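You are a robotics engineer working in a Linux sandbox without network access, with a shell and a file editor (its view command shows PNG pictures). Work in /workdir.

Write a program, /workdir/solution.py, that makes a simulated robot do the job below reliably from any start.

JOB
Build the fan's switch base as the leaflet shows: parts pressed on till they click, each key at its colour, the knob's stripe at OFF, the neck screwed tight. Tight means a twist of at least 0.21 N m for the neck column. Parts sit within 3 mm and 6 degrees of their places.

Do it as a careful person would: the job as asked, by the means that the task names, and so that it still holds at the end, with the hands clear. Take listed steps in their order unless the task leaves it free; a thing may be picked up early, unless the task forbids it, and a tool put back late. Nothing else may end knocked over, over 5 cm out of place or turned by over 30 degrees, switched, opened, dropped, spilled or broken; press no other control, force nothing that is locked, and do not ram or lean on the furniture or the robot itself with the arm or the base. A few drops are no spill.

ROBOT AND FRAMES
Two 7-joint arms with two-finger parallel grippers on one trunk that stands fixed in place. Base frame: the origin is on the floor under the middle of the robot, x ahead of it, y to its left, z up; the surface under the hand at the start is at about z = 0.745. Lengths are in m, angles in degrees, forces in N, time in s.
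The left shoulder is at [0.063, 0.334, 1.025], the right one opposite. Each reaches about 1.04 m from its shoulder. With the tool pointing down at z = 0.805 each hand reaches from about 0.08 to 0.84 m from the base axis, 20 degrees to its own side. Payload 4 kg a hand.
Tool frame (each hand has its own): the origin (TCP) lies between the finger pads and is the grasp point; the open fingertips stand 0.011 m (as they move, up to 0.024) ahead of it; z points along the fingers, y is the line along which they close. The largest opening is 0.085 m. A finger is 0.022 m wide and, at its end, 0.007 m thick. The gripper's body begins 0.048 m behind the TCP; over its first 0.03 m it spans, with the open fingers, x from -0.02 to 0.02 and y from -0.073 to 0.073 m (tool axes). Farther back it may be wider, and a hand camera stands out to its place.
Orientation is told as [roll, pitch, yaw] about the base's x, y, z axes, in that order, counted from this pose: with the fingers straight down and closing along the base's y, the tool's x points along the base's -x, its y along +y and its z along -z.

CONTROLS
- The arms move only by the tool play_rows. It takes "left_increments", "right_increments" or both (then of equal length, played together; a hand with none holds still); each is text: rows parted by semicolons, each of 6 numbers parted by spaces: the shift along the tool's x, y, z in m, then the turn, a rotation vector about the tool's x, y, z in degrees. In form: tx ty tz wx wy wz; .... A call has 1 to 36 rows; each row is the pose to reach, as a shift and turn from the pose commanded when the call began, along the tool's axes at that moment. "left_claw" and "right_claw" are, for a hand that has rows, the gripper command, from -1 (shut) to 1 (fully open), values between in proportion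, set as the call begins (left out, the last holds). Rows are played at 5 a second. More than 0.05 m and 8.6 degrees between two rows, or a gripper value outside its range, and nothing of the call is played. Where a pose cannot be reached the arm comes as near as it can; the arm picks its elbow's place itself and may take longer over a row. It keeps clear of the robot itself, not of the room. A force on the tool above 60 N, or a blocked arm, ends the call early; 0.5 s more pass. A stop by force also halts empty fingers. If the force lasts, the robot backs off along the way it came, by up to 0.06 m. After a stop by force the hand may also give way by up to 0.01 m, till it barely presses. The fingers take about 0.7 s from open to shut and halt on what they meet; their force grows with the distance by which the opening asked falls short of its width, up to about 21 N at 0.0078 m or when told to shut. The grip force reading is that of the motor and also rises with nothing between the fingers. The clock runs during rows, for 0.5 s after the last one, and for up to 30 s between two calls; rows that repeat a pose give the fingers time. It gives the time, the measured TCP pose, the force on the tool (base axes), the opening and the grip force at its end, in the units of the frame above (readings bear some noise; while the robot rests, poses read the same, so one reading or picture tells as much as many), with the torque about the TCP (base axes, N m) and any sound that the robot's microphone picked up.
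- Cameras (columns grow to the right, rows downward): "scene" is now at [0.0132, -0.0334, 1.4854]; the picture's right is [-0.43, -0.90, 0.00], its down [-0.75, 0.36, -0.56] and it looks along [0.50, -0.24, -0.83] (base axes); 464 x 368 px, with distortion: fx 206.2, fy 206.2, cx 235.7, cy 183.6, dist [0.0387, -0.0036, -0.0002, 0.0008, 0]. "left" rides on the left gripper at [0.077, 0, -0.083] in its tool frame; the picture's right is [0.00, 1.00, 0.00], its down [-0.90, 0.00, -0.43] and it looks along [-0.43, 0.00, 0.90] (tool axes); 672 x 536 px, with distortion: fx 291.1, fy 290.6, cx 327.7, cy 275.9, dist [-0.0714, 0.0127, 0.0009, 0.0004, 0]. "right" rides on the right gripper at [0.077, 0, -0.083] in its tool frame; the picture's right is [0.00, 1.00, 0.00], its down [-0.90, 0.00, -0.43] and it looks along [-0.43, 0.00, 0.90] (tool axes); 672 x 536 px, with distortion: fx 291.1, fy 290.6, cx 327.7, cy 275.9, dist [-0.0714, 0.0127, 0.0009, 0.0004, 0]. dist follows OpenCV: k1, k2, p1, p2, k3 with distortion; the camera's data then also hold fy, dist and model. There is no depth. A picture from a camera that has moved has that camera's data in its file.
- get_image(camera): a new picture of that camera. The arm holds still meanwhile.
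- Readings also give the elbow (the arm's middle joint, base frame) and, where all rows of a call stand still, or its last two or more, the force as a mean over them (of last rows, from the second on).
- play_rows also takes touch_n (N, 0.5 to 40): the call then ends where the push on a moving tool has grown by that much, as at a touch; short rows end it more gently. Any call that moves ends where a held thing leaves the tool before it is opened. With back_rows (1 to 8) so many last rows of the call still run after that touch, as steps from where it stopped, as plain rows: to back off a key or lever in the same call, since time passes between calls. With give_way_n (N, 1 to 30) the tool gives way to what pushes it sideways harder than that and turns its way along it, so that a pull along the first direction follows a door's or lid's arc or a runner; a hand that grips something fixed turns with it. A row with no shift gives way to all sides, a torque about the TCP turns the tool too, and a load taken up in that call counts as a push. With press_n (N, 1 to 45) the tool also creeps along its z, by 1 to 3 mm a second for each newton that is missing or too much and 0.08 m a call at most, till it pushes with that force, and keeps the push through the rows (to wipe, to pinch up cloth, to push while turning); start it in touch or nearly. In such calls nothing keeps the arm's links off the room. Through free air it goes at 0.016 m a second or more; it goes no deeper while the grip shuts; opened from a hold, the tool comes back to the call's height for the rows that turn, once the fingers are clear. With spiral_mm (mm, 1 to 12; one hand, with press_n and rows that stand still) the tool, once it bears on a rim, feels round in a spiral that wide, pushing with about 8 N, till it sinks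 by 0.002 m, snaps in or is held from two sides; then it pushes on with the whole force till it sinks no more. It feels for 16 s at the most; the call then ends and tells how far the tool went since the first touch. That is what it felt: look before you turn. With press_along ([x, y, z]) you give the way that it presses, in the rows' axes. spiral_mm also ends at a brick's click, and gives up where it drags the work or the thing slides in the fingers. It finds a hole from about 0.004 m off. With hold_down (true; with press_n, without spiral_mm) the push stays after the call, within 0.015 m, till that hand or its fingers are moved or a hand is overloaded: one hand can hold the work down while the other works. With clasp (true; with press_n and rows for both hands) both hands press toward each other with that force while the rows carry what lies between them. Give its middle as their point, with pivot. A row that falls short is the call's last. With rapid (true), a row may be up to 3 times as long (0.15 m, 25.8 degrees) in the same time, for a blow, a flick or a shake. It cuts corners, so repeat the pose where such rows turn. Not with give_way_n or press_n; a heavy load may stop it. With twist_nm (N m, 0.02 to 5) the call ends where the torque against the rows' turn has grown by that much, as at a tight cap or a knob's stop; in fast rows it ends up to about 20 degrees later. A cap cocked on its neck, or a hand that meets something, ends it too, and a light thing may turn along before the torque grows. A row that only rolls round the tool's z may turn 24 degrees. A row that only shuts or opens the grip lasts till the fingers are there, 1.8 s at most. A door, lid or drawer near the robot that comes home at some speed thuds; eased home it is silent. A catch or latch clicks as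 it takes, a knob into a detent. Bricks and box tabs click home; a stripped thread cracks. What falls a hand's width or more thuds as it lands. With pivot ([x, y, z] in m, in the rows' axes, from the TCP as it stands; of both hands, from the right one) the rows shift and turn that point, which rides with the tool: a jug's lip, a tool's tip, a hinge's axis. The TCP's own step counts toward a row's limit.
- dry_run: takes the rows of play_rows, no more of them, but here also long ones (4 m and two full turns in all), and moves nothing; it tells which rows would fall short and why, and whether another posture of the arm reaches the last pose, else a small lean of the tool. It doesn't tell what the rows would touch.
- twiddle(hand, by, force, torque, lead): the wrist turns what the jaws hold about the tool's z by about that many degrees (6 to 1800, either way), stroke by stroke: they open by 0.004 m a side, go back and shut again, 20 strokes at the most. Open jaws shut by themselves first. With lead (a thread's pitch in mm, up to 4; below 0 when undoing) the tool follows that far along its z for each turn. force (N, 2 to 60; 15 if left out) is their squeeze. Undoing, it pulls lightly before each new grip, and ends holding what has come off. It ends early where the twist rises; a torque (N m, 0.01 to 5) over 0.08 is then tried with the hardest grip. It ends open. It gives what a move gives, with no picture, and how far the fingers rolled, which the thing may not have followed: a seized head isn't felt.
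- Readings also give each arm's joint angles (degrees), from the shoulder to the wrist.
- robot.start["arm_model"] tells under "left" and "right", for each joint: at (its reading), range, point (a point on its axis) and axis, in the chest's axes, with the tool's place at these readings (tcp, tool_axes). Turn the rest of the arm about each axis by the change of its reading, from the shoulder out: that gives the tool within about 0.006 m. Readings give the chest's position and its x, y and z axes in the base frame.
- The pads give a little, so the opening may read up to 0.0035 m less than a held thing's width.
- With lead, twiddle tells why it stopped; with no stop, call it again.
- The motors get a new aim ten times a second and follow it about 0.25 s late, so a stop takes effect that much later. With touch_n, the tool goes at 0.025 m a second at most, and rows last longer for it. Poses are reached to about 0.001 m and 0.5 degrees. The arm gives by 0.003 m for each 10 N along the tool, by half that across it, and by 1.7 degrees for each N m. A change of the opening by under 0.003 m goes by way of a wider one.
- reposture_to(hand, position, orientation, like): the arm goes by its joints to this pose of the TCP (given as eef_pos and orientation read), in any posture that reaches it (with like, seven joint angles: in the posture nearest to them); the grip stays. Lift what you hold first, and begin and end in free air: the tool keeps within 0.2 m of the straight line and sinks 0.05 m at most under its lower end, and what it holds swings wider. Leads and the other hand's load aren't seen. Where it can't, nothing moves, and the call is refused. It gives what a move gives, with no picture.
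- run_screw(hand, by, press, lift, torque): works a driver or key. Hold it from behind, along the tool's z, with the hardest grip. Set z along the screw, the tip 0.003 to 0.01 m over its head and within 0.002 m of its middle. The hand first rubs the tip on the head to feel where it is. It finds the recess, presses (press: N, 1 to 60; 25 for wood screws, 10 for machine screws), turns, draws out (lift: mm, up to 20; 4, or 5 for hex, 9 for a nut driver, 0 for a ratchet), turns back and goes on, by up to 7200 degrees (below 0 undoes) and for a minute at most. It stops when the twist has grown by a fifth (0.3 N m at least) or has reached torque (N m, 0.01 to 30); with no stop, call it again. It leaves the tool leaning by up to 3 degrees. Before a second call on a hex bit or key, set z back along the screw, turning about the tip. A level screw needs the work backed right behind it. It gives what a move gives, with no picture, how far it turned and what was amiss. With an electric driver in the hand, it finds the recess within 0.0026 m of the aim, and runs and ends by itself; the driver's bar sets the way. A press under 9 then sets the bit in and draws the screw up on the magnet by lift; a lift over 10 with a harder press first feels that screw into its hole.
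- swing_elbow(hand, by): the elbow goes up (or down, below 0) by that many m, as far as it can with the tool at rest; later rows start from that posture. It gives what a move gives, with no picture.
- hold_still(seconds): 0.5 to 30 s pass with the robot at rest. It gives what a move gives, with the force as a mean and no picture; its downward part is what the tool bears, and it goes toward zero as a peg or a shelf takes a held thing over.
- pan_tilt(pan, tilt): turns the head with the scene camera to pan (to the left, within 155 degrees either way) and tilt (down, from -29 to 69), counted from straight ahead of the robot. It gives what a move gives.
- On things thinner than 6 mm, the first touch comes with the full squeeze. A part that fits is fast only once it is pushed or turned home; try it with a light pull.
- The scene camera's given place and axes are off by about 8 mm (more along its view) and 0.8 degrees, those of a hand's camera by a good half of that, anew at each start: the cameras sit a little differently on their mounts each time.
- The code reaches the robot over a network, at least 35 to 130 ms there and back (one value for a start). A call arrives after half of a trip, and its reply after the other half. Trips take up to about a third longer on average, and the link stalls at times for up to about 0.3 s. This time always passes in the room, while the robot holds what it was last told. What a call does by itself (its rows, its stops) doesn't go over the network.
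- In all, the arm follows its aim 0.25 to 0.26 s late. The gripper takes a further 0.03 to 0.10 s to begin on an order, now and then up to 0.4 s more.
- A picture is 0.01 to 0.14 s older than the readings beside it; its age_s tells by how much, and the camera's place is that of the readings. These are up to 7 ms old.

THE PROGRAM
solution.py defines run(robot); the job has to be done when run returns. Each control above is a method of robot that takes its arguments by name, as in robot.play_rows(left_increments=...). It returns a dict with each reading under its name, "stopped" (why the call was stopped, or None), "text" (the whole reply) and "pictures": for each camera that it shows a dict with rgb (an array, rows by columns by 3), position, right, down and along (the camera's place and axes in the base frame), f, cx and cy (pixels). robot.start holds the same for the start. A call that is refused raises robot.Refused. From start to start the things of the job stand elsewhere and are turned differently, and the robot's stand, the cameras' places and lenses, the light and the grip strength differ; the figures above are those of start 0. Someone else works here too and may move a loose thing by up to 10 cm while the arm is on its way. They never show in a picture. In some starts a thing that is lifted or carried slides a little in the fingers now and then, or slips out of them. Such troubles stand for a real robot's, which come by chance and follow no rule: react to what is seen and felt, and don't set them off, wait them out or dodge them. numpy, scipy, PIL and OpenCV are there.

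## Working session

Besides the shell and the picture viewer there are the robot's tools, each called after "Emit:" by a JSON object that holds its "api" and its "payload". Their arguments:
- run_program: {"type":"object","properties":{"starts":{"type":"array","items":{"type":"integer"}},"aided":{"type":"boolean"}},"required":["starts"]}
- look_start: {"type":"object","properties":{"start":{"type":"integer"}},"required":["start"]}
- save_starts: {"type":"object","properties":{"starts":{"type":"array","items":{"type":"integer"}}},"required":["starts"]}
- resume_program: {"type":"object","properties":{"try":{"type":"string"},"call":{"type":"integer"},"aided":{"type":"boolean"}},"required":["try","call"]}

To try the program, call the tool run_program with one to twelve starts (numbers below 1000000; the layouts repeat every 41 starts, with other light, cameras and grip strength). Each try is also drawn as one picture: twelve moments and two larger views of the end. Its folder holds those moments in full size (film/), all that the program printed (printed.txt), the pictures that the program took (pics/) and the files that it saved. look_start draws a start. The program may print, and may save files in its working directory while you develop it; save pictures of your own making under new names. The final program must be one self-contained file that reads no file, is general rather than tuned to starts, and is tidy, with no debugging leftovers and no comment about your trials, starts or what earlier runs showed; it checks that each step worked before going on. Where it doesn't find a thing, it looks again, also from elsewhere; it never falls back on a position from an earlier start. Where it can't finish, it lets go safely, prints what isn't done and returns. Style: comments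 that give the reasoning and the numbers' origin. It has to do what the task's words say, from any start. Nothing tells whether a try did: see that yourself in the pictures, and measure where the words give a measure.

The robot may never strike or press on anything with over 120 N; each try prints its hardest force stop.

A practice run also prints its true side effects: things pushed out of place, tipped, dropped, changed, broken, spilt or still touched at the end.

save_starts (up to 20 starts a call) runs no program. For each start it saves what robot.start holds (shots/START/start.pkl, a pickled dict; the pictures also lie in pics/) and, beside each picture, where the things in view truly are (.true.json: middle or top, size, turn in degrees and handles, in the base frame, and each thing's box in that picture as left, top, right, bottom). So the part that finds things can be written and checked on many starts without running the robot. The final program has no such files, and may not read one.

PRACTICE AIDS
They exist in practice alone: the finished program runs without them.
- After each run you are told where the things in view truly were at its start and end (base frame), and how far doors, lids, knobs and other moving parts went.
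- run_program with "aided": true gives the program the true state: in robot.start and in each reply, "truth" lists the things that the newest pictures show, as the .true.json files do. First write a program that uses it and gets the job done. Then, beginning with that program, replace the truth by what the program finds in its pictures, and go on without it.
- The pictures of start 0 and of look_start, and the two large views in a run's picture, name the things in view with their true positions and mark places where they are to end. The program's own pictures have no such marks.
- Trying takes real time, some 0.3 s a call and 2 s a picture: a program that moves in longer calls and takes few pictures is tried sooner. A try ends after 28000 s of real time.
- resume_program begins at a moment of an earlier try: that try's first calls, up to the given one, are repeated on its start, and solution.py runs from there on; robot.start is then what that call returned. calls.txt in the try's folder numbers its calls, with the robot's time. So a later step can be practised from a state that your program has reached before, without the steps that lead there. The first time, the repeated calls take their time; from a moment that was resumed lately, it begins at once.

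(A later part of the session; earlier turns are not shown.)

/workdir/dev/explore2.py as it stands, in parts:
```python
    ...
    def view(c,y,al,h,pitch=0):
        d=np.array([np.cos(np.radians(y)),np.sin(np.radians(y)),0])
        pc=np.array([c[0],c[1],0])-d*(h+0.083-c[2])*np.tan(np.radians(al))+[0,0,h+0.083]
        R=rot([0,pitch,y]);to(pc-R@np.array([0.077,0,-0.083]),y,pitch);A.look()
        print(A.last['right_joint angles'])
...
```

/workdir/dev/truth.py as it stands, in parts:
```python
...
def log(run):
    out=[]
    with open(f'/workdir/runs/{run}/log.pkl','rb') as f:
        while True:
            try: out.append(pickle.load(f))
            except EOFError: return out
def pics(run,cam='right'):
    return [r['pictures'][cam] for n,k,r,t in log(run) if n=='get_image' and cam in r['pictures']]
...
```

View /workdir/dev/v1.png

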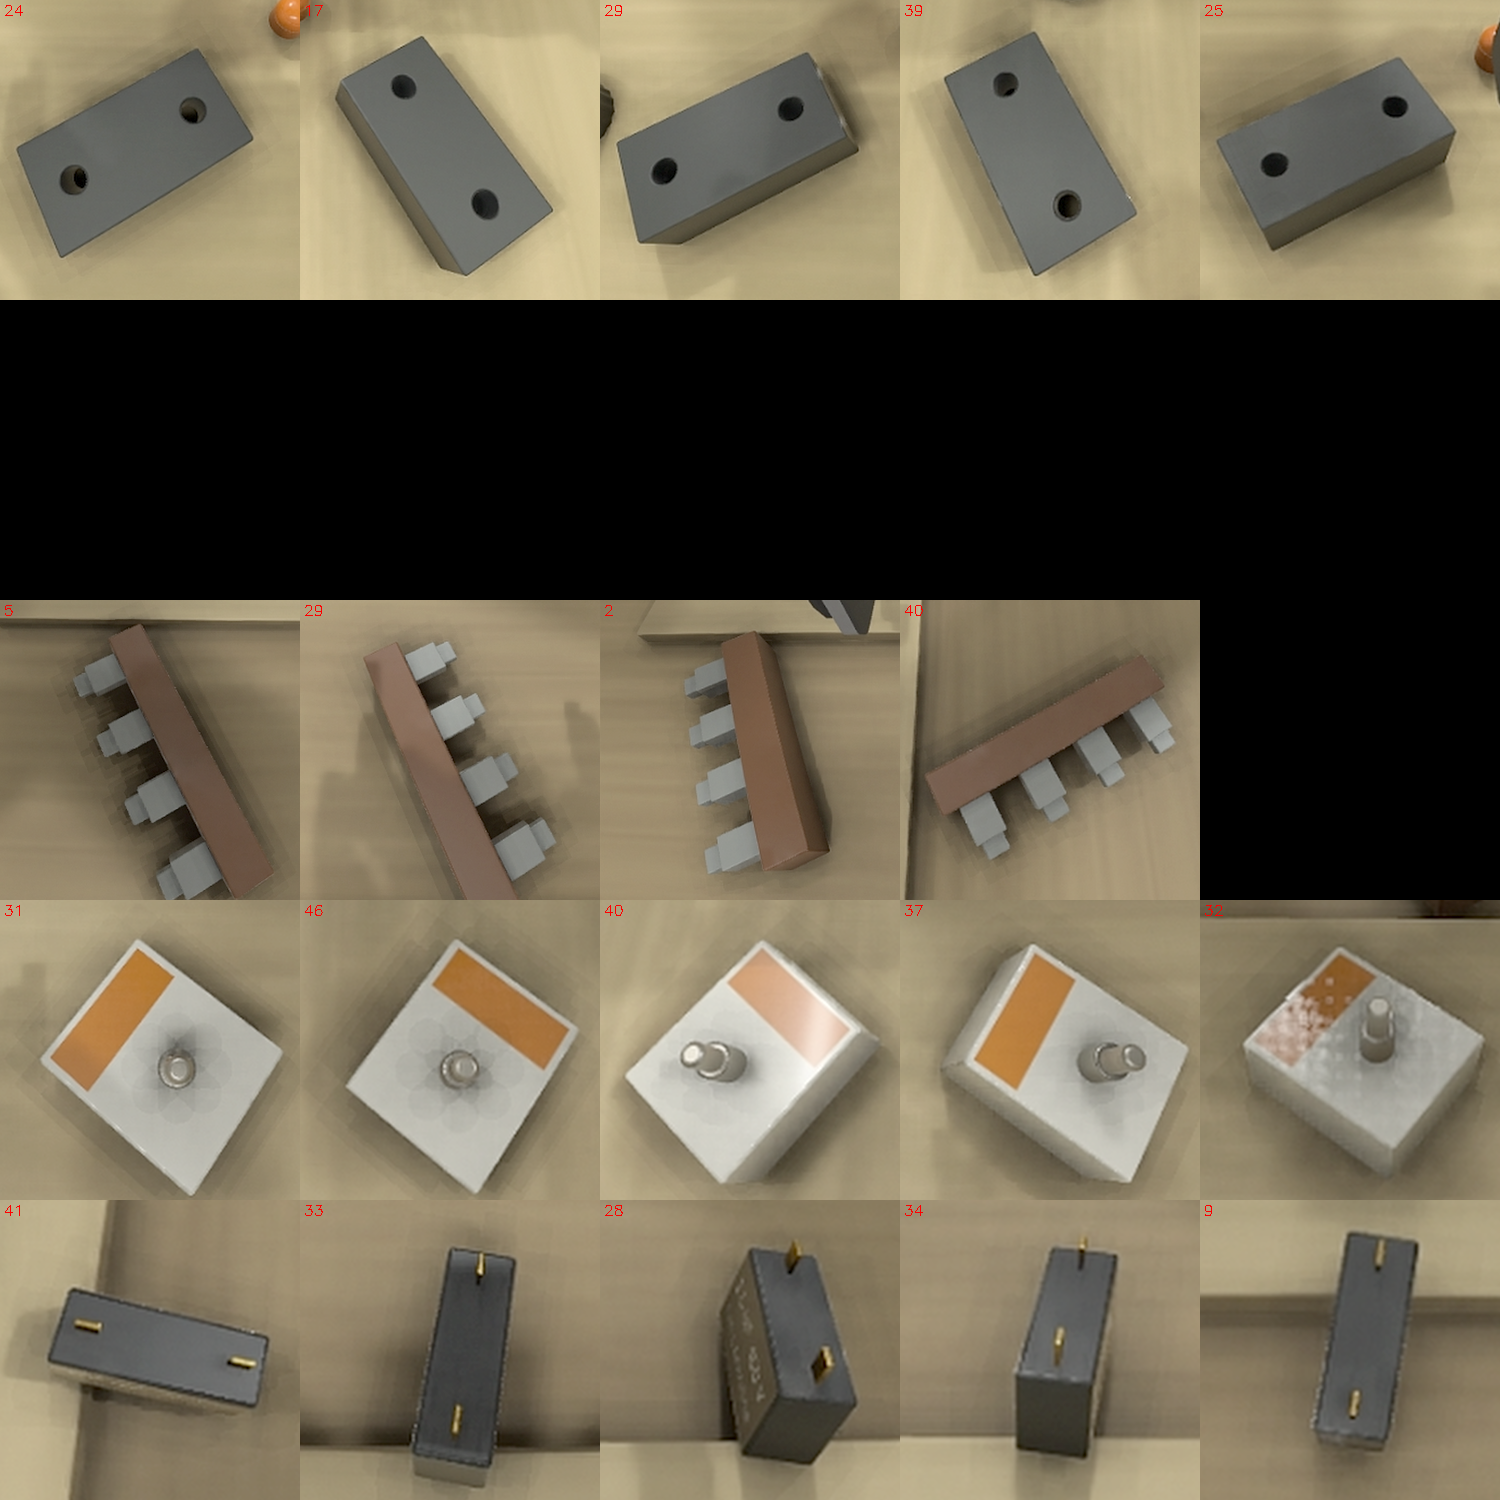

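View /workdir/dev/v2.png

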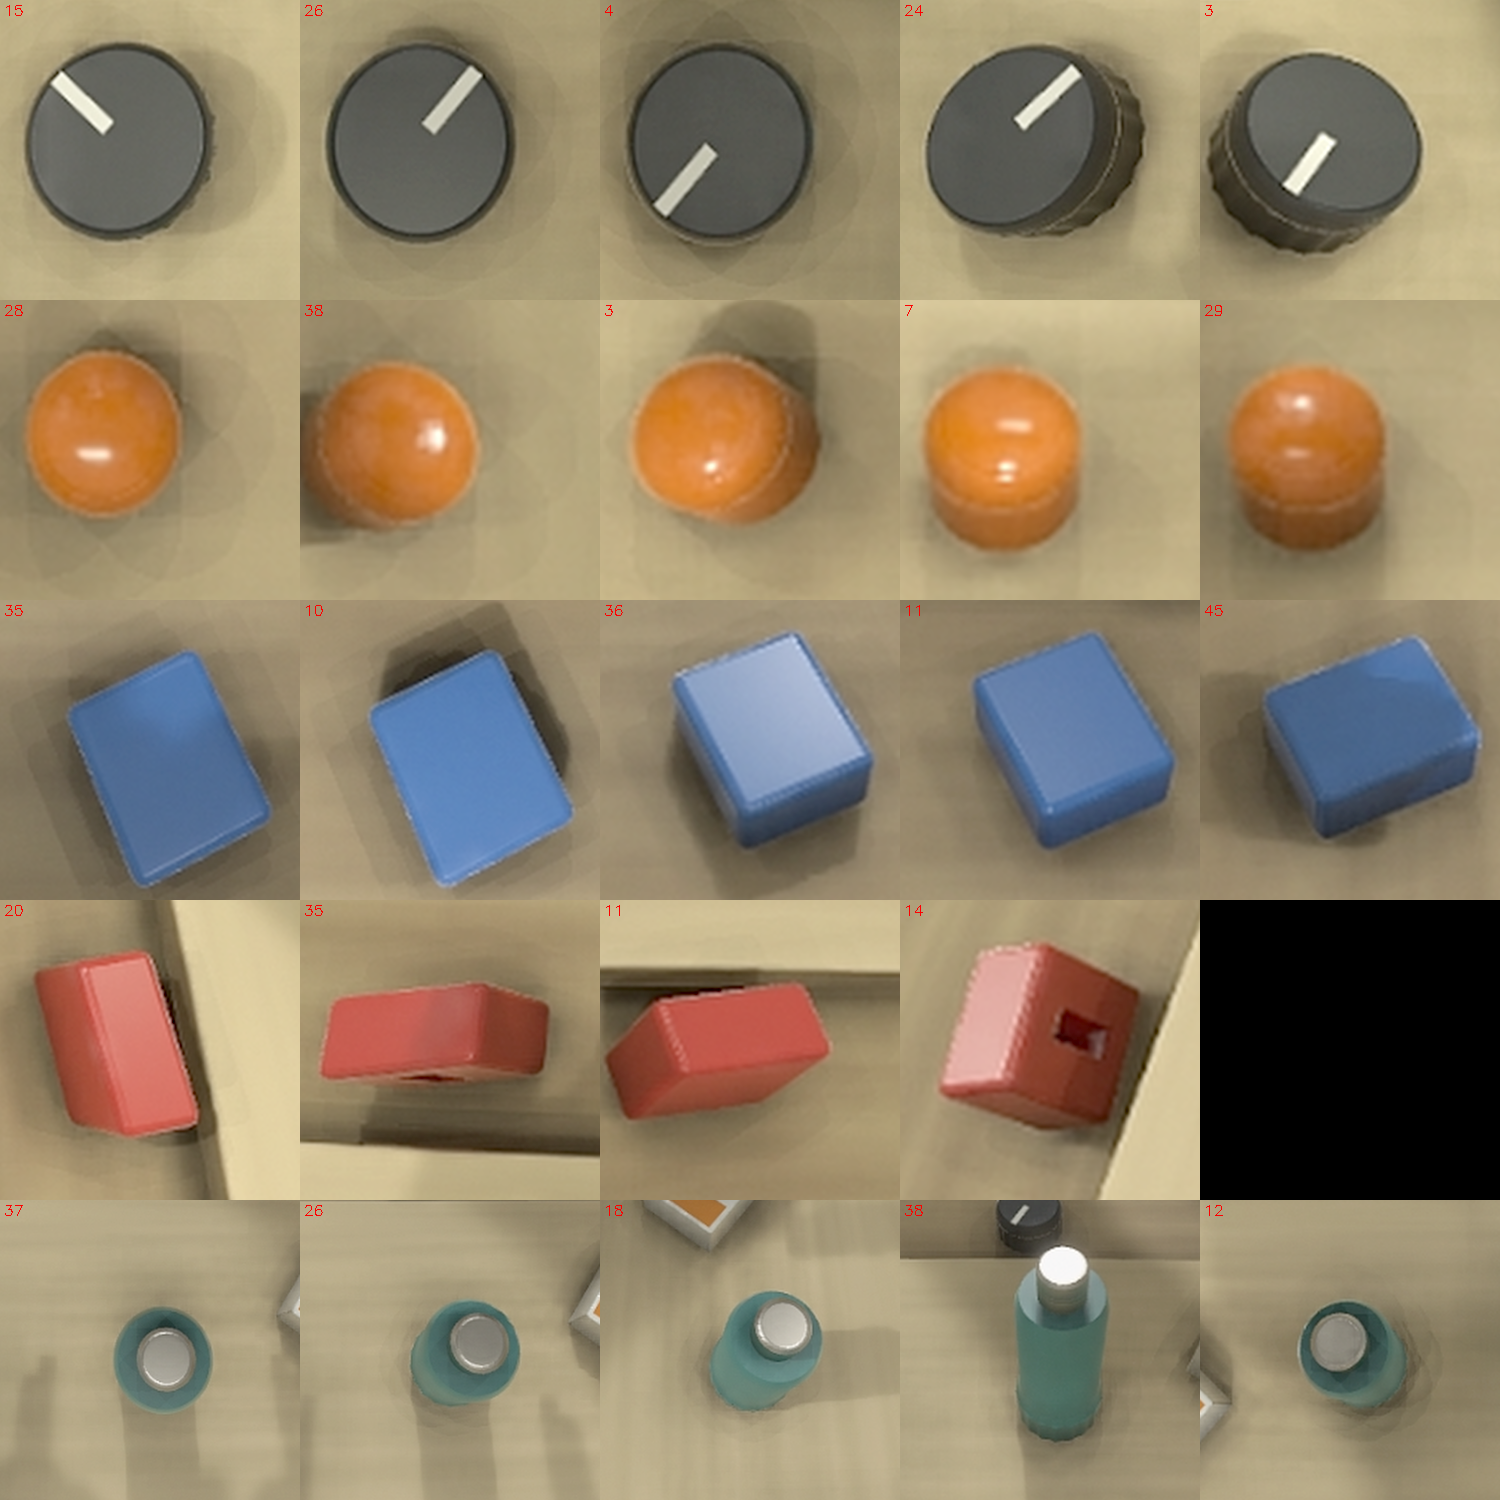

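```bash
mkdir -p /workdir/src; cd /workdir/src; cat > 10_geometry.py <<'E'
# ----------------------------------------------------------------------------------------------
# Geometry. Poses are 4 x 4 matrices, lengths are metres unless a name or comment says mm.
# ----------------------------------------------------------------------------------------------
MM = 0.001
EX, EY, EZ = np.eye(3)
TOOL_DOWN = np.diag([-1.0, 1.0, -1.0])      # tool axes at the orientation [0, 0, 0]


def unit(v):
    return v / (np.linalg.norm(v, axis=-1, keepdims=True) + 1e-12)


def turn(axis, degrees):
    return cv2.Rodrigues(unit(np.asarray(axis, float)) * np.radians(degrees))[0]


def rotvec(R):
    return Rotation.from_matrix(R).as_rotvec()


def angle(a, b):
    return np.degrees(np.arccos(np.clip(unit(a) @ unit(b), -1, 1)))


def pose(p=(0, 0, 0), R=None):
    T = np.eye(4)
    T[:3, 3] = p
    if R is not None:
        T[:3, :3] = R
    return T


def inv(T):
    return pose(-T[:3, :3].T @ T[:3, 3], T[:3, :3].T)


def apply(T, points):
    return np.asarray(points) @ T[:3, :3].T + T[:3, 3]


def shifted(T, by):
    return pose(T[:3, 3] + by, T[:3, :3])


def turned(T, R, about):
    """The pose T turned by R round the point `about` (both in T's parent frame)."""
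    return pose(about + R @ (T[:3, 3] - about), R @ T[:3, :3])


def heading(v):
    return np.degrees(np.arctan2(v[1], v[0]))


def align(a, b):
    """The smallest turn that takes direction a to direction b."""
    axis = np.cross(a, b)
    if np.linalg.norm(axis) < 1e-9:
        axis = np.cross(a, EX if abs(unit(a)[0]) < 0.9 else EY)
    return turn(axis, angle(a, b))


class Solid:
    """A convex body between two level outlines (mm) with equally many corners."""

    def __init__(self, low, high, z0, z1, tint=None, rims="both"):
        n = len(low)
        self.low = np.c_[low, np.full(n, z0)] * MM
        self.high = np.c_[high, np.full(n, z1)] * MM
        self.corners = np.vstack([self.low, self.high])
        self.sides = unit(np.cross(np.roll(self.low, -1, 0) - self.low, self.high - self.low))
        self.normals = np.vstack([self.sides, -EZ, EZ])
        self.offsets = np.r_[(self.sides * self.low).sum(1), -z0 * MM, z1 * MM]
        self.middle = self.corners.mean(0)
        self.radius = np.linalg.norm(self.corners - self.middle, axis=1).max()
        self.tint, self.rims = tint, rims

    def edges(self):
        """(from, to, normal of one face, of the other, crisp). An edge that is not crisp, as on
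        a round side, shows only where it is the outline."""
        n = len(self.low)
        for i in range(n):
            j, side, before = (i + 1) % n, self.sides[i], self.sides[i - 1]
            yield self.low[i], self.low[j], side, -EZ, self.rims in ("both", "low")
            yield self.high[i], self.high[j], side, EZ, self.rims in ("both", "high")
            yield self.low[i], self.high[i], side, before, self.rims == "both" and side @ before < 0.5

    def blocks(self, points, eye):
        """Which of the lines from these points to the eye pass through this body."""
        ray = eye - points
        t = np.clip(((self.middle - points) * ray).sum(1) / (ray * ray).sum(1), 0, 1)
        near = np.linalg.norm(points + t[:, None] * ray - self.middle, axis=1) < self.radius
        hit = np.zeros(len(points), bool)
        if near.any():
            room = self.offsets - 0.05 * MM - points[near] @ self.normals.T
            rate = ray[near] @ self.normals.T
            t = room / np.where(np.abs(rate) < 1e-12, 1e-12, rate)
            entry = np.where(rate <= -1e-12, t, 0).max(1)
            leave = np.where(rate > -1e-12, t, 1).min(1)
            hit[near] = entry < leave
        return hit

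    def distance(self, points):
        """A lower bound of the points' distance from the body; below 0 inside."""
        return (points @ self.normals.T - self.offsets).max(1)


def rectangle(x0, x1, y0, y1, radius=0):
    if not radius:
        return np.array([(x1, y1), (x0, y1), (x0, y0), (x1, y0)], float)
    centres = rectangle(x0 + radius, x1 - radius, y0 + radius, y1 - radius)
    arcs = np.radians(90 * np.arange(4)[:, None] + np.linspace(0, 90, 4))
    return (centres[:, None] + radius * np.stack([np.cos(arcs), np.sin(arcs)], -1)).reshape(-1, 2)


def circle(radius, x=0, y=0, n=24):
    a = 2 * np.pi * np.arange(n) / n
    return np.c_[x + radius * np.cos(a), y + radius * np.sin(a)]


def box(x0, x1, y0, y1, z0, z1, tint=None, radius=0, rims="both"):
    outline = rectangle(x0, x1, y0, y1, radius)
    return Solid(outline, outline, z0, z1, tint, rims)


def cone(r0, r1, z0, z1, tint=None, at=(0, 0), rims="both"):
    return Solid(circle(r0, *at), circle(r1, *at), z0, z1, tint, rims)


class Mark:
    """A printed patch or a hole's mouth (mm) on a level face that looks up (1) or down (-1)."""

    def __init__(self, outline, z, tint=None, facing=1):
        self.corners = np.c_[outline, np.full(len(outline), z)] * MM
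        self.normal, self.tint = facing * EZ, tint

    def edges(self):
        for a, b in zip(self.corners, np.roll(self.corners, -1, 0)):
            yield a, b, self.normal, self.normal, True


class Shape:
    """A thing's model: solids and marks, with sample points along all their edges."""

    def __init__(self, solids, marks=(), spacing=1.5):
        self.solids, self.marks = solids, list(marks)
        self.corners = np.vstack([s.corners for s in solids])
        self.lo, self.hi = self.corners.min(0), self.corners.max(0)
        self.middle = (self.lo + self.hi) / 2
        self.radius = np.linalg.norm(self.corners - self.middle, axis=1).max()
        rows = []
        for piece in solids + self.marks:
            others = [s for s in solids if s is not piece]
            for a, b, one, other, crisp in piece.edges():
                n = max(1, round(np.linalg.norm(b - a) / (spacing * MM)))
                points = a + (np.arange(n)[:, None] + 0.5) / n * (b - a)
                # Where another solid carries one of the two faces on, there is no edge to see.
                for face, out in ((one, other), (other, one)):
                    probe = unit(out - (out @ face) * face) * 0.3 * MM - face * 0.02 * MM
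                    for solid in others:
                        on = (solid.distance(points + probe) < 0) & (solid.distance(points + probe + face * 0.1 * MM) > 0)
                        points = points[~on] if one is not other else points
                rows += [np.r_[p, unit(b - a), one, other, crisp] for p in points]
        self.points, self.tangents, self.one, self.other, crisp = np.split(np.array(rows), [3, 6, 9, 12], 1)
        self.crisp = crisp[:, 0] > 0

    def visible(self, eye):
        """Indices of the edge samples that show from the eye, and which of them are outline."""
        sight = eye - self.points
        a, b = (sight * self.one).sum(1) > 0, (sight * self.other).sum(1) > 0
        index = np.flatnonzero(np.where(self.crisp, a | b, a ^ b))
        index = index[~self.blocks(self.points[index], eye)]
        return index, (a ^ b)[index]

    def blocks(self, points, eye):
        hit = np.zeros(len(points), bool)
        for solid in self.solids:
            hit |= solid.blocks(points, eye)
        return hit

    def distance(self, points):
        return np.min([s.distance(points) for s in self.solids], 0)


E
cat > 00_head.py <<'E'
import itertools

import cv2
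import numpy as np
from scipy.spatial.transform import Rotation

E
cat > 30_view.py <<'E'
# ----------------------------------------------------------------------------------------------
# Pictures, and fitting models to their edges
# ----------------------------------------------------------------------------------------------
BORDER = 24         # px added round a picture, since taking out the lens's barrel widens it


class View:
    """One picture, redrawn as a pinhole camera would have taken it."""

    def __init__(self, picture, hand=None):
        self.hand = hand
        self.f, self.centre = picture["f"], np.array([picture["cx"], picture["cy"]]) + BORDER
        height, width = picture["rgb"].shape[:2]
        lens = np.array([[picture["f"], 0, picture["cx"]], [0, picture.get("fy", self.f), picture["cy"]], [0, 0, 1]])
        plain = np.array([[self.f, 0, self.centre[0]], [0, self.f, self.centre[1]], [0, 0, 1]])
        u, v = cv2.initUndistortRectifyMap(lens, np.array(picture.get("dist", [0] * 5), float), None, plain,
                                           (width + 2 * BORDER, height + 2 * BORDER), cv2.CV_32FC1)
        self.rgb = cv2.remap(np.ascontiguousarray(picture["rgb"]), u, v, cv2.INTER_CUBIC, borderMode=cv2.BORDER_REPLICATE)
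        self.free = (u > 2) & (v > 2) & (u < width - 3) & (v < height - 3)
        axes = np.c_[picture["right"], picture["down"], picture["along"]]
        self.told = pose(picture["position"], Rotation.from_matrix(axes).as_matrix())

    @functools.cached_property
    def tone(self):
        """Colours on a root scale, on which steps in dark and in light places weigh alike."""
        return cv2.GaussianBlur(np.sqrt(self.rgb.astype(np.float32) + 4) * 16, (0, 0), 0.7)

    @property
    def pose(self):
        return self.told if self.hand is None else self.told @ self.hand.mount_error

    def project(self, points):
        q = apply(inv(self.pose), points)
        return self.centre + self.f * q[..., :2] / np.maximum(q[..., 2:], 0.005)

    def rays(self, pixels):
        q = (np.asarray(pixels, float) - self.centre) / self.f
        return np.concatenate([q, np.ones_like(q[..., :1])], -1) @ self.pose[:3, :3].T

    def on_level(self, pixels, z):
        ray, eye = self.rays(pixels), self.pose[:3, 3]
        return eye + ray * ((z - eye[2]) / np.minimum(ray[..., 2:], -1e-3))

    def shows(self, pixels):
        u, v = np.round(pixels).astype(int).T
        inside = (u >= 0) & (v >= 0) & (u < self.free.shape[1]) & (v < self.free.shape[0])
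        return inside & self.free[v * inside, u * inside]


def sample(image, pixels):
    pixels = pixels.astype(np.float32)
    return cv2.remap(image, pixels[..., 0], pixels[..., 1], cv2.INTER_LINEAR, borderMode=cv2.BORDER_REPLICATE)


def match_edges(view, shape, T, reach, others=()):
    """For each edge sample of the model that shows, look `reach` px across the edge for the best
    colour step. Gives the samples' indices and places, the rate at which a sample moves across
    its edge (px for each m), the step's distance (px) and its strength (0 to 1)."""
    camera = view.pose
    index, _ = shape.visible(apply(inv(T), camera[:3, 3]))
    points = apply(T, shape.points[index])
    keep = view.shows(view.project(points))
    for other, at in others:
        keep &= ~other.blocks(apply(inv(at), points), apply(inv(at), camera[:3, 3]))
    index, points = index[keep], points[keep]
    if not len(index):
        return index, points, points, np.zeros(0), np.zeros(0)
    q, pixel = apply(inv(camera), points), view.project(points)
    along = unit(view.project(points + 0.1 * MM * shape.tangents[index] @ T[:3, :3].T) - pixel)
    across = np.c_[-along[:, 1], along[:, 0]]
    steps = np.arange(-np.ceil(reach) - 1.5, np.ceil(reach) + 1.6, 0.5)
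    line = pixel[:, None] + steps[:, None] * across[:, None]
    colours = sum(sample(view.tone, line + k * along[:, None]) for k in (-1.2, 0, 1.2)) / 3
    slope = np.linalg.norm(colours[:, 2:] - colours[:, :-2], axis=2)
    left, mid, right, steps = slope[:, :-2], slope[:, 1:-1], slope[:, 2:], steps[2:-2]
    strength = mid ** 2 / (mid ** 2 + 6.0 ** 2)             # grain alone makes steps of about 2
    merit = np.sqrt(mid) * strength * np.exp(-(steps / reach) ** 2) * (mid >= left) * (mid > right)
    at = np.arange(len(index)), merit.argmax(1)
    offset = steps[at[1]] + 0.25 * np.clip((left - right)[at] / np.minimum((left - 2 * mid + right)[at], -1e-6), -1, 1)
    rate = np.c_[across, -(across * q[:, :2]).sum(1) / q[:, 2]] * (view.f / q[:, 2:])
    return index, points, rate @ camera[:3, :3].T, offset, strength[at] * (merit[at] > 0)


def nudged(T, step, about):
    return shifted(turned(T, cv2.Rodrigues(step[3:6])[0], about), step[:3])


E
sed -i 's/^import itertools/import functools\nimport itertools/' 00_head.py
cat > ../dev/mfit.py <<'E'
# dev: joint fit of poses, mount and shape parameters
import sys,glob
from truth import *
for f in ('00_head','10_geometry','30_view'): exec(open(f'/workdir/src/{f}.py').read())
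np.set_printoptions(precision=2,suppress=True,linewidth=160)
class H:
    def __init__(s): s.mount_error=np.eye(4)
def views(run,hand,cam='right'):
    V=[View(p,hand) for p in pics(run,cam)]
    for v in V:
        m=np.ones(v.free.shape,np.uint8)
        cv2.fillPoly(m,[np.array([[0,420],[150,385],[195,340],[270,340],[275,400],[235,520],[490,520],[440,400],[445,340],[520,340],[570,385],[720,420],[720,584],[0,584]])],0)
        v.free&=m>0
    return V
def tpose(t,shape):
    R=turn(EZ,t['yaw']);return pose(np.array(t['centre'])-R@shape.middle,R)
def joint(items,V,hand,reaches,mount=True,verbose=True,maxd=0.3):
    # item: dict(make, par(dict), free(list), T, flat)
    for reach in reaches:
        n=6+sum(6+len(it['free']) for it in items);A=np.zeros((n,n));b=np.zeros(n);o=6;stat=[]
        for it in items:
            sh=it['make'](**it['par']);T=it['T'];c=apply(T,sh.middle);D=[]
            for k in it['free']:
                q=dict(it['par']);q[k]+=0.002;s2=it['make'](**q)
                if len(s2.points)!=len(sh.points):
                    q[k]-=0.004;s2=it['make'](**q);sg=-1
                else: sg=1
                if len(s2.points)==len(sh.points): D.append(sg*(s2.points-sh.points)/0.002)
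                else:
                    from scipy.spatial import cKDTree
                    d,j=cKDTree(s2.points).query(sh.points);D.append(sg*(s2.points[j]-sh.points)/0.002*(d<2e-5)[:,None])
            res=[]
            for v in V:
                if np.linalg.norm(v.pose[:3,3]-c)>maxd: continue
                idx,P,g,r,w=match_edges(v,sh,T,reach,it.get('others',()))
                if len(idx)<10: continue
                C=v.pose;gc=g@C[:3,:3];x=apply(inv(C),P)
                J=np.zeros((len(idx),n))
                if mount: J[:,:3]=-gc;J[:,3:6]=-np.cross(x,gc)
                J[:,o:o+3]=g;J[:,o+3:o+6]=np.cross(P-c,g)
                for k,d in enumerate(D): J[:,o+6+k]=((d[idx]@T[:3,:3].T)*g).sum(1)
                ww=w/(1+(r/(0.25*reach+0.1))**2);A+=J.T@(J*ww[:,None]);b+=J.T@(ww*r);res+=list(r[w>0.5])
            stat.append((len(res),round(float(np.median(np.abs(res))),2)))
            A[o:o+6,o:o+6]+=np.diag([1e2]*3+[1e-1]*3)
            if it.get('flat',True): A[o+3,o+3]+=1e12;A[o+4,o+4]+=1e12
            if it.get('fixz'): A[o+2,o+2]+=1e14
            if it.get('round'): A[o+5,o+5]+=1e12
            for k in range(len(D)):A[o+6+k,o+6+k]+=1.0
            it['o']=o;it['c']=c;o+=6+len(D)
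        A[:6,:6]+=np.diag([1e3]*3+[1e1]*3)
        x=np.linalg.solve(A,b)*1.3
        hand.mount_error=hand.mount_error@pose(x[:3],cv2.Rodrigues(x[3:6])[0])
        for it in items:
            o=it['o'];it['T']=nudged(it['T'],x[o:o+6],it['c'])
            for k,nm in enumerate(it['free']): it['par'][nm]+=x[o+6+k]
    if verbose:
        print('mount',hand.mount_error[:3,3]*1000,np.degrees(rotvec(hand.mount_error[:3,:3])))
        for it,s in zip(items,stat):
            print(it['make'].__name__,s,it['T'][:3,3]*1000,Rotation.from_matrix(it['T'][:3,:3]).as_euler('ZYX',degrees=True),{k:round(float(it['par'][k]),2) for k in it['free']})
def draw(v,sh,T,size=500,rad=None,gamma=0.7,others=(),reach=2,show=True):
    c=apply(T,sh.middle);u=v.project(c);z=apply(inv(v.pose),c)[2];r=(rad or sh.radius*1.1)*v.f/z;k=size/(2*r)
    M=np.array([[-k,0,size/2+k*u[0]],[0,-k,size/2+k*u[1]]])
    a=cv2.warpAffine(v.rgb[...,::-1].copy(),M,(size,size),flags=cv2.INTER_CUBIC);a=(255*(a/255.)**gamma).astype(np.uint8)
    if show:
        idx,P,g,r,w=match_edges(v,sh,T,reach,others)
        for p,rr,ww in zip(v.project(P)@M[:,:2].T+M[:,2],r,w):
            cv2.circle(a,tuple(int(round(x*8)) for x in p),8,(0,255,0) if abs(rr)<0.6 and ww>0.3 else (0,0,255),-1,cv2.LINE_AA,3)
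    return a
def best(V,sh,T,n):
    c=apply(T,sh.middle);L=[v for v in V if v.shows(v.project(apply(T,sh.corners))).mean()>0.8]
    return sorted(L,key=lambda v:np.linalg.norm(v.pose[:3,3]-c))[:n]
def vortho(v,T,x0,x1,y0,y1,z,k=6,grid=10,gamma=0.6):
    X,Y=np.meshgrid(np.arange(x0,x1,1/k),np.arange(y1,y0,-1/k))
    a=sample(v.rgb[...,::-1].copy(),v.project(apply(T,np.stack([X,Y,X*0+z],-1)*MM)));a=(255*(a/255.)**gamma).astype(np.uint8)
    for x in range(int(np.ceil(x0/grid))*grid,int(x1),grid):
        cv2.putText(a,str(x),(int((x-x0)*k)-8,10),0,0.35,(0,0,255))
        for y in range(int(np.ceil(y0/grid))*grid,int(y1),grid):
            cv2.drawMarker(a,(int((x-x0)*k),int((y1-y)*k)),(0,0,255),cv2.MARKER_CROSS,4)
            cv2.putText(a,str(y),(0,int((y1-y)*k)+4),0,0.35,(0,0,255))
    return a
E
cd ../dev; cat > m1.py <<'E'
from mfit import *
def weight(a=18,b=35,h=22,y1=21,y2=-21,r=3.5): return Shape([box(-a,a,-b,b,0,h)],[Mark(circle(r,0,y1,12),h),Mark(circle(r,0,y2,12),h)])
def timer(a=24,b=20,h=22,l0=-22,l1=-10,lb=18): return Shape([box(-a,a,-b,b,0,h)],[Mark(rectangle(l0,l1,-lb,lb),h)])
def knob(r=15.5,h=17): return Shape([cone(16,r,0,h)],[Mark(rectangle(-1.3,1.3,2,14),h)])
def panel(a=88.5,b=78.5,h=9): return Shape([box(-a,a,-b,b,0,h,radius=8)],spacing=3)
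def key(a=11.5,b=14,h=14): return Shape([box(-a,a,-b,b,0,h,radius=1.5,rims=None)])
hand=H();V=views('007_start31',hand);Tr={t['name']:t for t in log('007_start31')[0][2]['truth']}
def item(make,t,free=(),z=None,**k):
    import inspect
    par={n:float(p.default) for n,p in inspect.signature(make).parameters.items()}
    T=tpose(t,make());T[2,3]=t['foot_top_z'][0]
    return dict(make=make,par=par,free=list(free),T=T,**k)
if __name__=='__main__':
    I=[item(weight,Tr['iron ballast weight']),item(knob,Tr['timer knob']),item(key,dict(centre=[0.435,-0.493,0.752],yaw=-61,foot_top_z=[0.745]))]
    joint(I,V,hand,[14,14,10,10,6,6,4,4,3])
    I[0]['free']=['a','b','h','y1','y2','r'];I[1]['free']=['r','h'];I[2]['free']=['a','b','h']
    joint(I,V,hand,[4,3,3,2,2,2,2,2])
    pickle.dump(hand.mount_error,open('mount31.pkl','wb'))
    cv2.imwrite('v1.png',np.vstack([np.hstack([draw(v,it['make'](**it['par']),it['T'],300) for v in best(V,it['make'](),it['T'],5)]) for it in I]))
E
time python3 m1.py
```

```text
mount [-4.84  1.6  -4.68] [ 0.49  0.04 -0.29]
weight (4974, 0.58) [ 658.04 -110.85  754.26] [29.65 -0.    0.  ] {}
knob (3423, 0.57) [ 646.07 -188.97  754.84] [49.37 -0.    0.  ] {}
key (581, 1.0) [ 434.82 -492.69  745.46] [-60.9  -0.    0. ] {}
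mount [-4.84  4.13 -9.61] [ 0.52  0.05 -0.29]
weight (4862, 0.27) [ 658.   -110.89  760.51] [29.62 -0.    0.  ] {'a': 17.74, 'b': 34.77, 'h': 21.31, 'y1': 22.05, 'y2': -22.01, 'r': 4.33}
knob (3521, 0.55) [ 646.09 -188.83  760.74] [49.91 -0.    0.  ] {'r': 14.73, 'h': 16.71}
key (556, 0.27) [ 434.79 -492.46  752.26] [-60.25   0.     0.  ] {'a': 11.25, 'b': 13.77, 'h': 11.72}
real	0m6.120s
user	0m5.125s
sys	0m0.640s
```

```bash
cd /workdir/dev; cat > m2.py <<'E'
from m1 import *
I=[item(weight,Tr['iron ballast weight'],fixz=1),item(knob,Tr['timer knob'],fixz=1),item(key,dict(centre=[0.435,-0.493,0.752],yaw=-61,foot_top_z=[0.745]),fixz=1)]
joint(I,V,hand,[14,14,10,10,6,6,4,4,3],verbose=False)
I[0]['free']=['a','b','h','y1','y2','r'];I[1]['free']=['r','h'];I[2]['free']=['a','b','h']
joint(I,V,hand,[4,3,3,2,2,2,2,2])
pickle.dump(hand.mount_error,open('mount31.pkl','wb'))
F=pose([0.663,-0.33,0.754],turn(EZ,-90));P=pose([0.711,-0.545,0.754],turn(EZ,-90))
def top(T): return sorted(V,key=lambda v:np.linalg.norm((v.pose[:3,3]-T[:3,3])[:2]))
for v in top(F)[:8]: print(V.index(v),apply(inv(F),v.pose[:3,3])*1000)
for v in top(P)[:6]: print(V.index(v),apply(inv(P),v.pose[:3,3])*1000)
cv2.imwrite('v1.png',vortho(top(F)[0],F,-100,100,-90,90,9,k=6))
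cv2.imwrite('v2.png',vortho(top(P)[0],P,-100,100,-90,90,9,k=6,gamma=1))
E
python3 m2.py
```

```text
mount [-4.79  1.27 -3.58] [ 0.52  0.03 -0.29]
weight (4861, 0.28) [ 658.   -110.89  754.  ] [29.62 -0.    0.  ] {'a': 17.76, 'b': 34.78, 'h': 21.13, 'y1': 22.05, 'y2': -22.01, 'r': 4.33}
knob (3513, 0.56) [ 646.07 -188.85  754.  ] [49.77 -0.    0.  ] {'r': 14.79, 'h': 16.76}
key (556, 0.34) [ 434.77 -492.49  745.  ] [-60.08   0.     0.  ] {'a': 11.16, 'b': 13.7, 'h': 12.49}
21 [ -4.3    1.19 197.57]
0 [  5.78  -0.07 196.69]
16 [-42.34 -12.3  167.47]
1 [  5.09 -94.88 196.87]
22 [ -5.48  95.27 198.09]
31 [-60.89 -78.61 170.28]
36 [-103.79   -5.19  197.88]
13 [104.48   3.98 197.89]
23 [ -5.01  -0.33 198.46]
2 [   4.19 -108.5   196.27]
14 [114.99   2.88 196.69]
37 [-116.     -3.08  196.49]
13 [-110.52  -44.02  197.89]
35 [ -58.59 -192.12  146.48]
```

View /workdir/dev/v1.png

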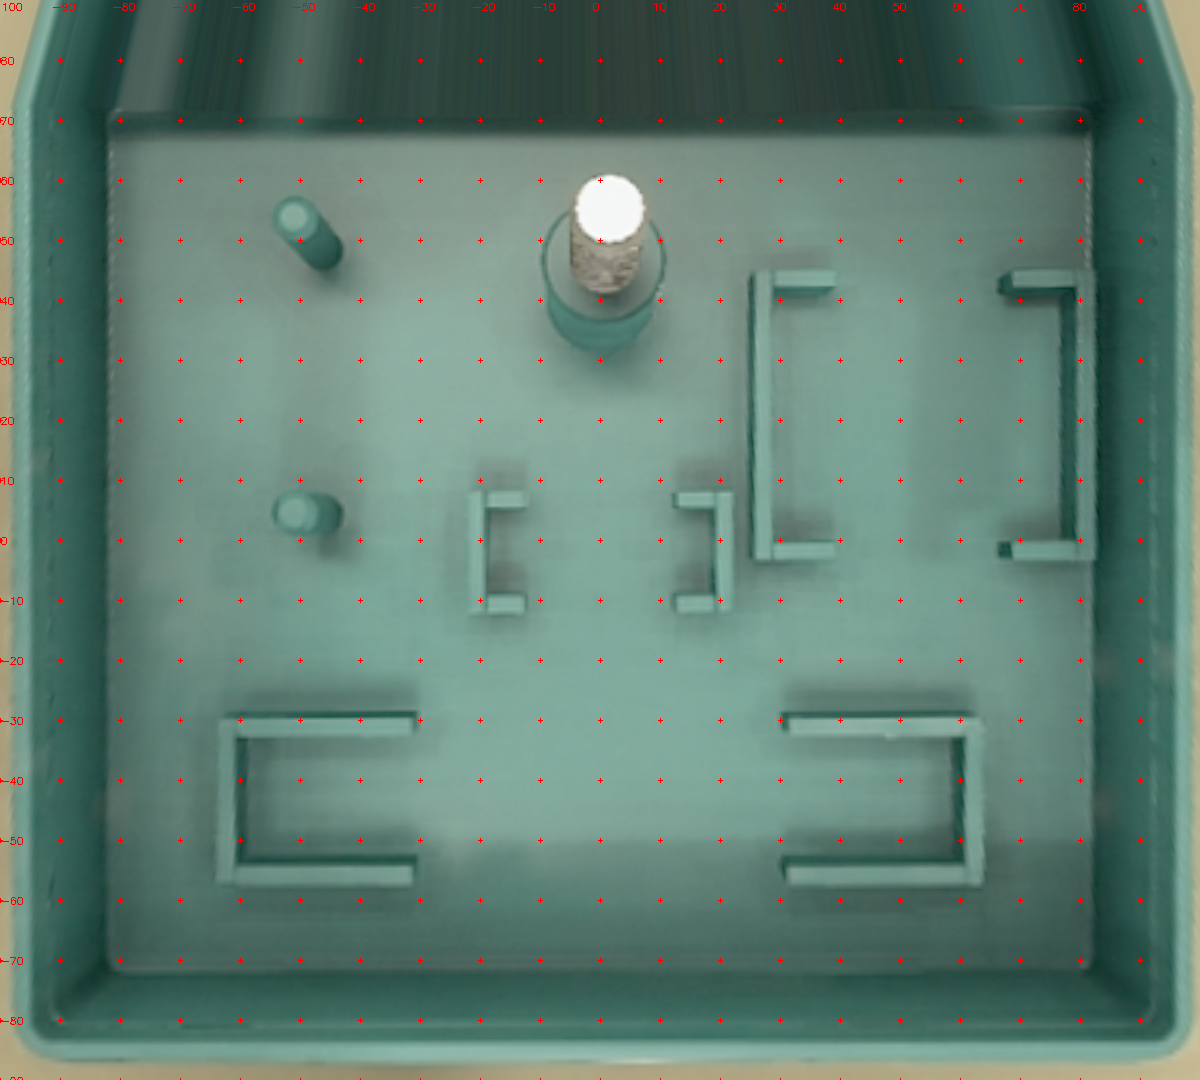

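View /workdir/dev/v2.png

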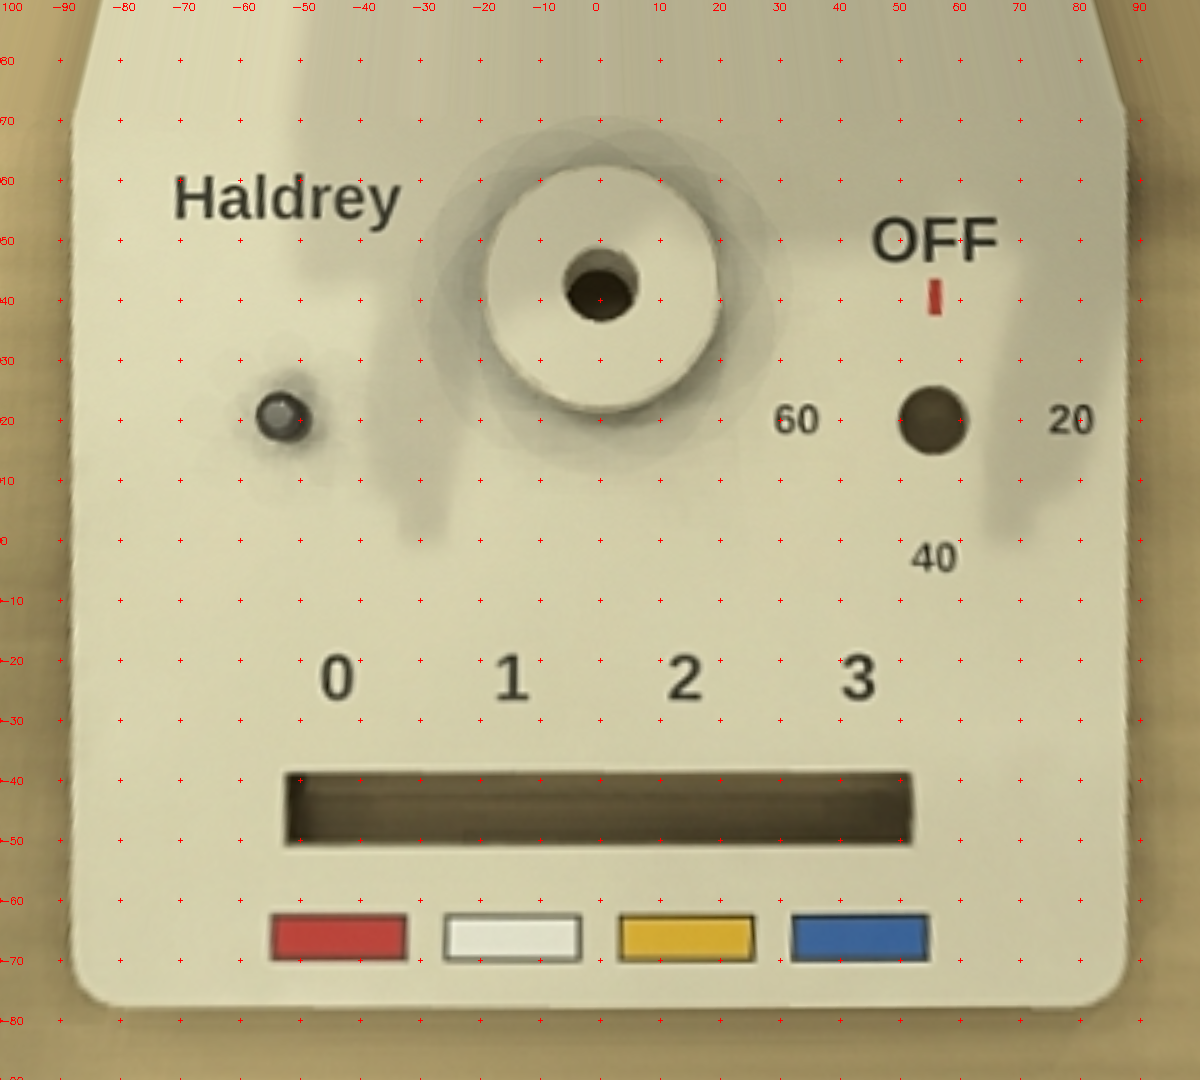

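```bash
cd /workdir/dev; cat > m3.py <<'E'
from m1 import *
hand.mount_error=pickle.load(open('mount31.pkl','rb'))
def panel(a=88.5,b=78.5,h=9,hr=18.5,hh=21,hy=40,r=5.7,sx=52.3,s0=-51,s1=-38.6,tx=56,ty=20,tr=5.7,px=-52,py=20,pr=3.5,ph=17,m0=-70,m1=-62,mw=11.2):
    return Shape([box(-a,a,-b,b,0,h,radius=8),cone(hr,hr,h,hh,at=(0,hy)),cone(pr,pr,h,ph,at=(px,py))],[Mark(circle(r,0,hy,16),hh),Mark(rectangle(-sx,sx,s0,s1),h),Mark(circle(tr,tx,ty,16),h)]+[Mark(rectangle(x-mw,x+mw,m0,m1),h) for x in (-43.5,-14.5,14.5,43.5)],spacing=3)
for g in (0.5,1,2.2):
    for v in V: v.tone=cv2.GaussianBlur((v.rgb.astype(np.float32)/160)**g*160/g**0.5,(0,0),0.7)
    I=[item(weight,Tr['iron ballast weight'],fixz=1),item(panel,Tr['top panel'],fixz=1)]
    joint(I,V,hand,[4,3,3],verbose=False)
    I[0]['free']=['a','b','h','y1','y2','r'];I[1]['free']=[k for k in I[1]['par'] if k not in('hy',)]
    joint(I,V,hand,[3,3,2,2,2,2])
F=pose([0.663,-0.33,0.754],turn(EZ,-90));P=I[1]['T']
d=Shape([box(-88,88,-78,78,0,30)])
cv2.imwrite('v1.png',np.vstack([np.hstack([draw(V[i],d,F@pose([0.03,-0.03,0]),700,0.08,show=False) for i in (1,13)]),np.hstack([draw(V[i],d,P@pose([-0.03,0.03,-0.01]),700,0.08,show=False) for i in (14,13)])]))
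E
time python3 m3.py
```

```text
mount [-4.85  1.41 -3.74] [ 0.54  0.05 -0.27]
weight (4914, 0.28) [ 658.   -110.89  754.  ] [29.61 -0.    0.  ] {'a': 17.74, 'b': 34.77, 'h': 21.34, 'y1': 22.06, 'y2': -22.01, 'r': 4.31}
panel (3594, 0.22) [ 711.15 -544.81  754.  ] [-90.02  -0.     0.  ] {'a': 88.41, 'b': 78.29, 'h': 8.39, 'hr': 18.93, 'hh': 19.53, 'r': 5.8, 'sx': 52.62, 's0': -50.95, 's1': -38.93, 'tx': 56.01, 'ty': 19.93, 'tr': 5.7, 'px': -52.0, 'py': 20.04, 'pr': 3.72, 'ph': 14.65, 'm0': -70.61, 'm1': -62.42, 'mw': 11.58}
mount [-4.86  1.43 -3.78] [ 0.54  0.05 -0.27]
weight (5251, 0.27) [ 657.99 -110.9   754.  ] [29.61 -0.    0.  ] {'a': 17.74, 'b': 34.78, 'h': 21.41, 'y1': 22.05, 'y2': -21.99, 'r': 4.38}
panel (3595, 0.2) [ 711.15 -544.8   754.  ] [-90.02  -0.    -0.  ] {'a': 88.38, 'b': 78.25, 'h': 8.45, 'hr': 18.93, 'hh': 19.6, 'r': 5.87, 'sx': 52.69, 's0': -51.05, 's1': -38.88, 'tx': 56.03, 'ty': 19.93, 'tr': 5.81, 'px': -52.01, 'py': 20.04, 'pr': 3.77, 'ph': 14.69, 'm0': -70.66, 'm1': -62.36, 'mw': 11.64}
mount [-4.87  1.51 -3.87] [ 0.55  0.05 -0.27]
weight (4218, 0.25) [ 657.99 -110.9   754.  ] [29.62 -0.    0.  ] {'a': 17.77, 'b': 34.81, 'h': 21.55, 'y1': 22.05, 'y2': -21.94, 'r': 4.55}
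panel (3573, 0.19) [ 711.14 -544.8   754.  ] [-90.01  -0.    -0.  ] {'a': 88.29, 'b': 78.18, 'h': 8.59, 'hr': 18.92, 'hh': 19.74, 'r': 5.99, 'sx': 52.83, 's0': -51.2, 's1': -38.76, 'tx': 56.01, 'ty': 19.93, 'tr': 5.98, 'px': -51.99, 'py': 20.06, 'pr': 3.93, 'ph': 14.58, 'm0': -70.7, 'm1': -62.24, 'mw': 11.74}
real	0m26.032s
user	0m26.928s
sys	0m0.535s
```

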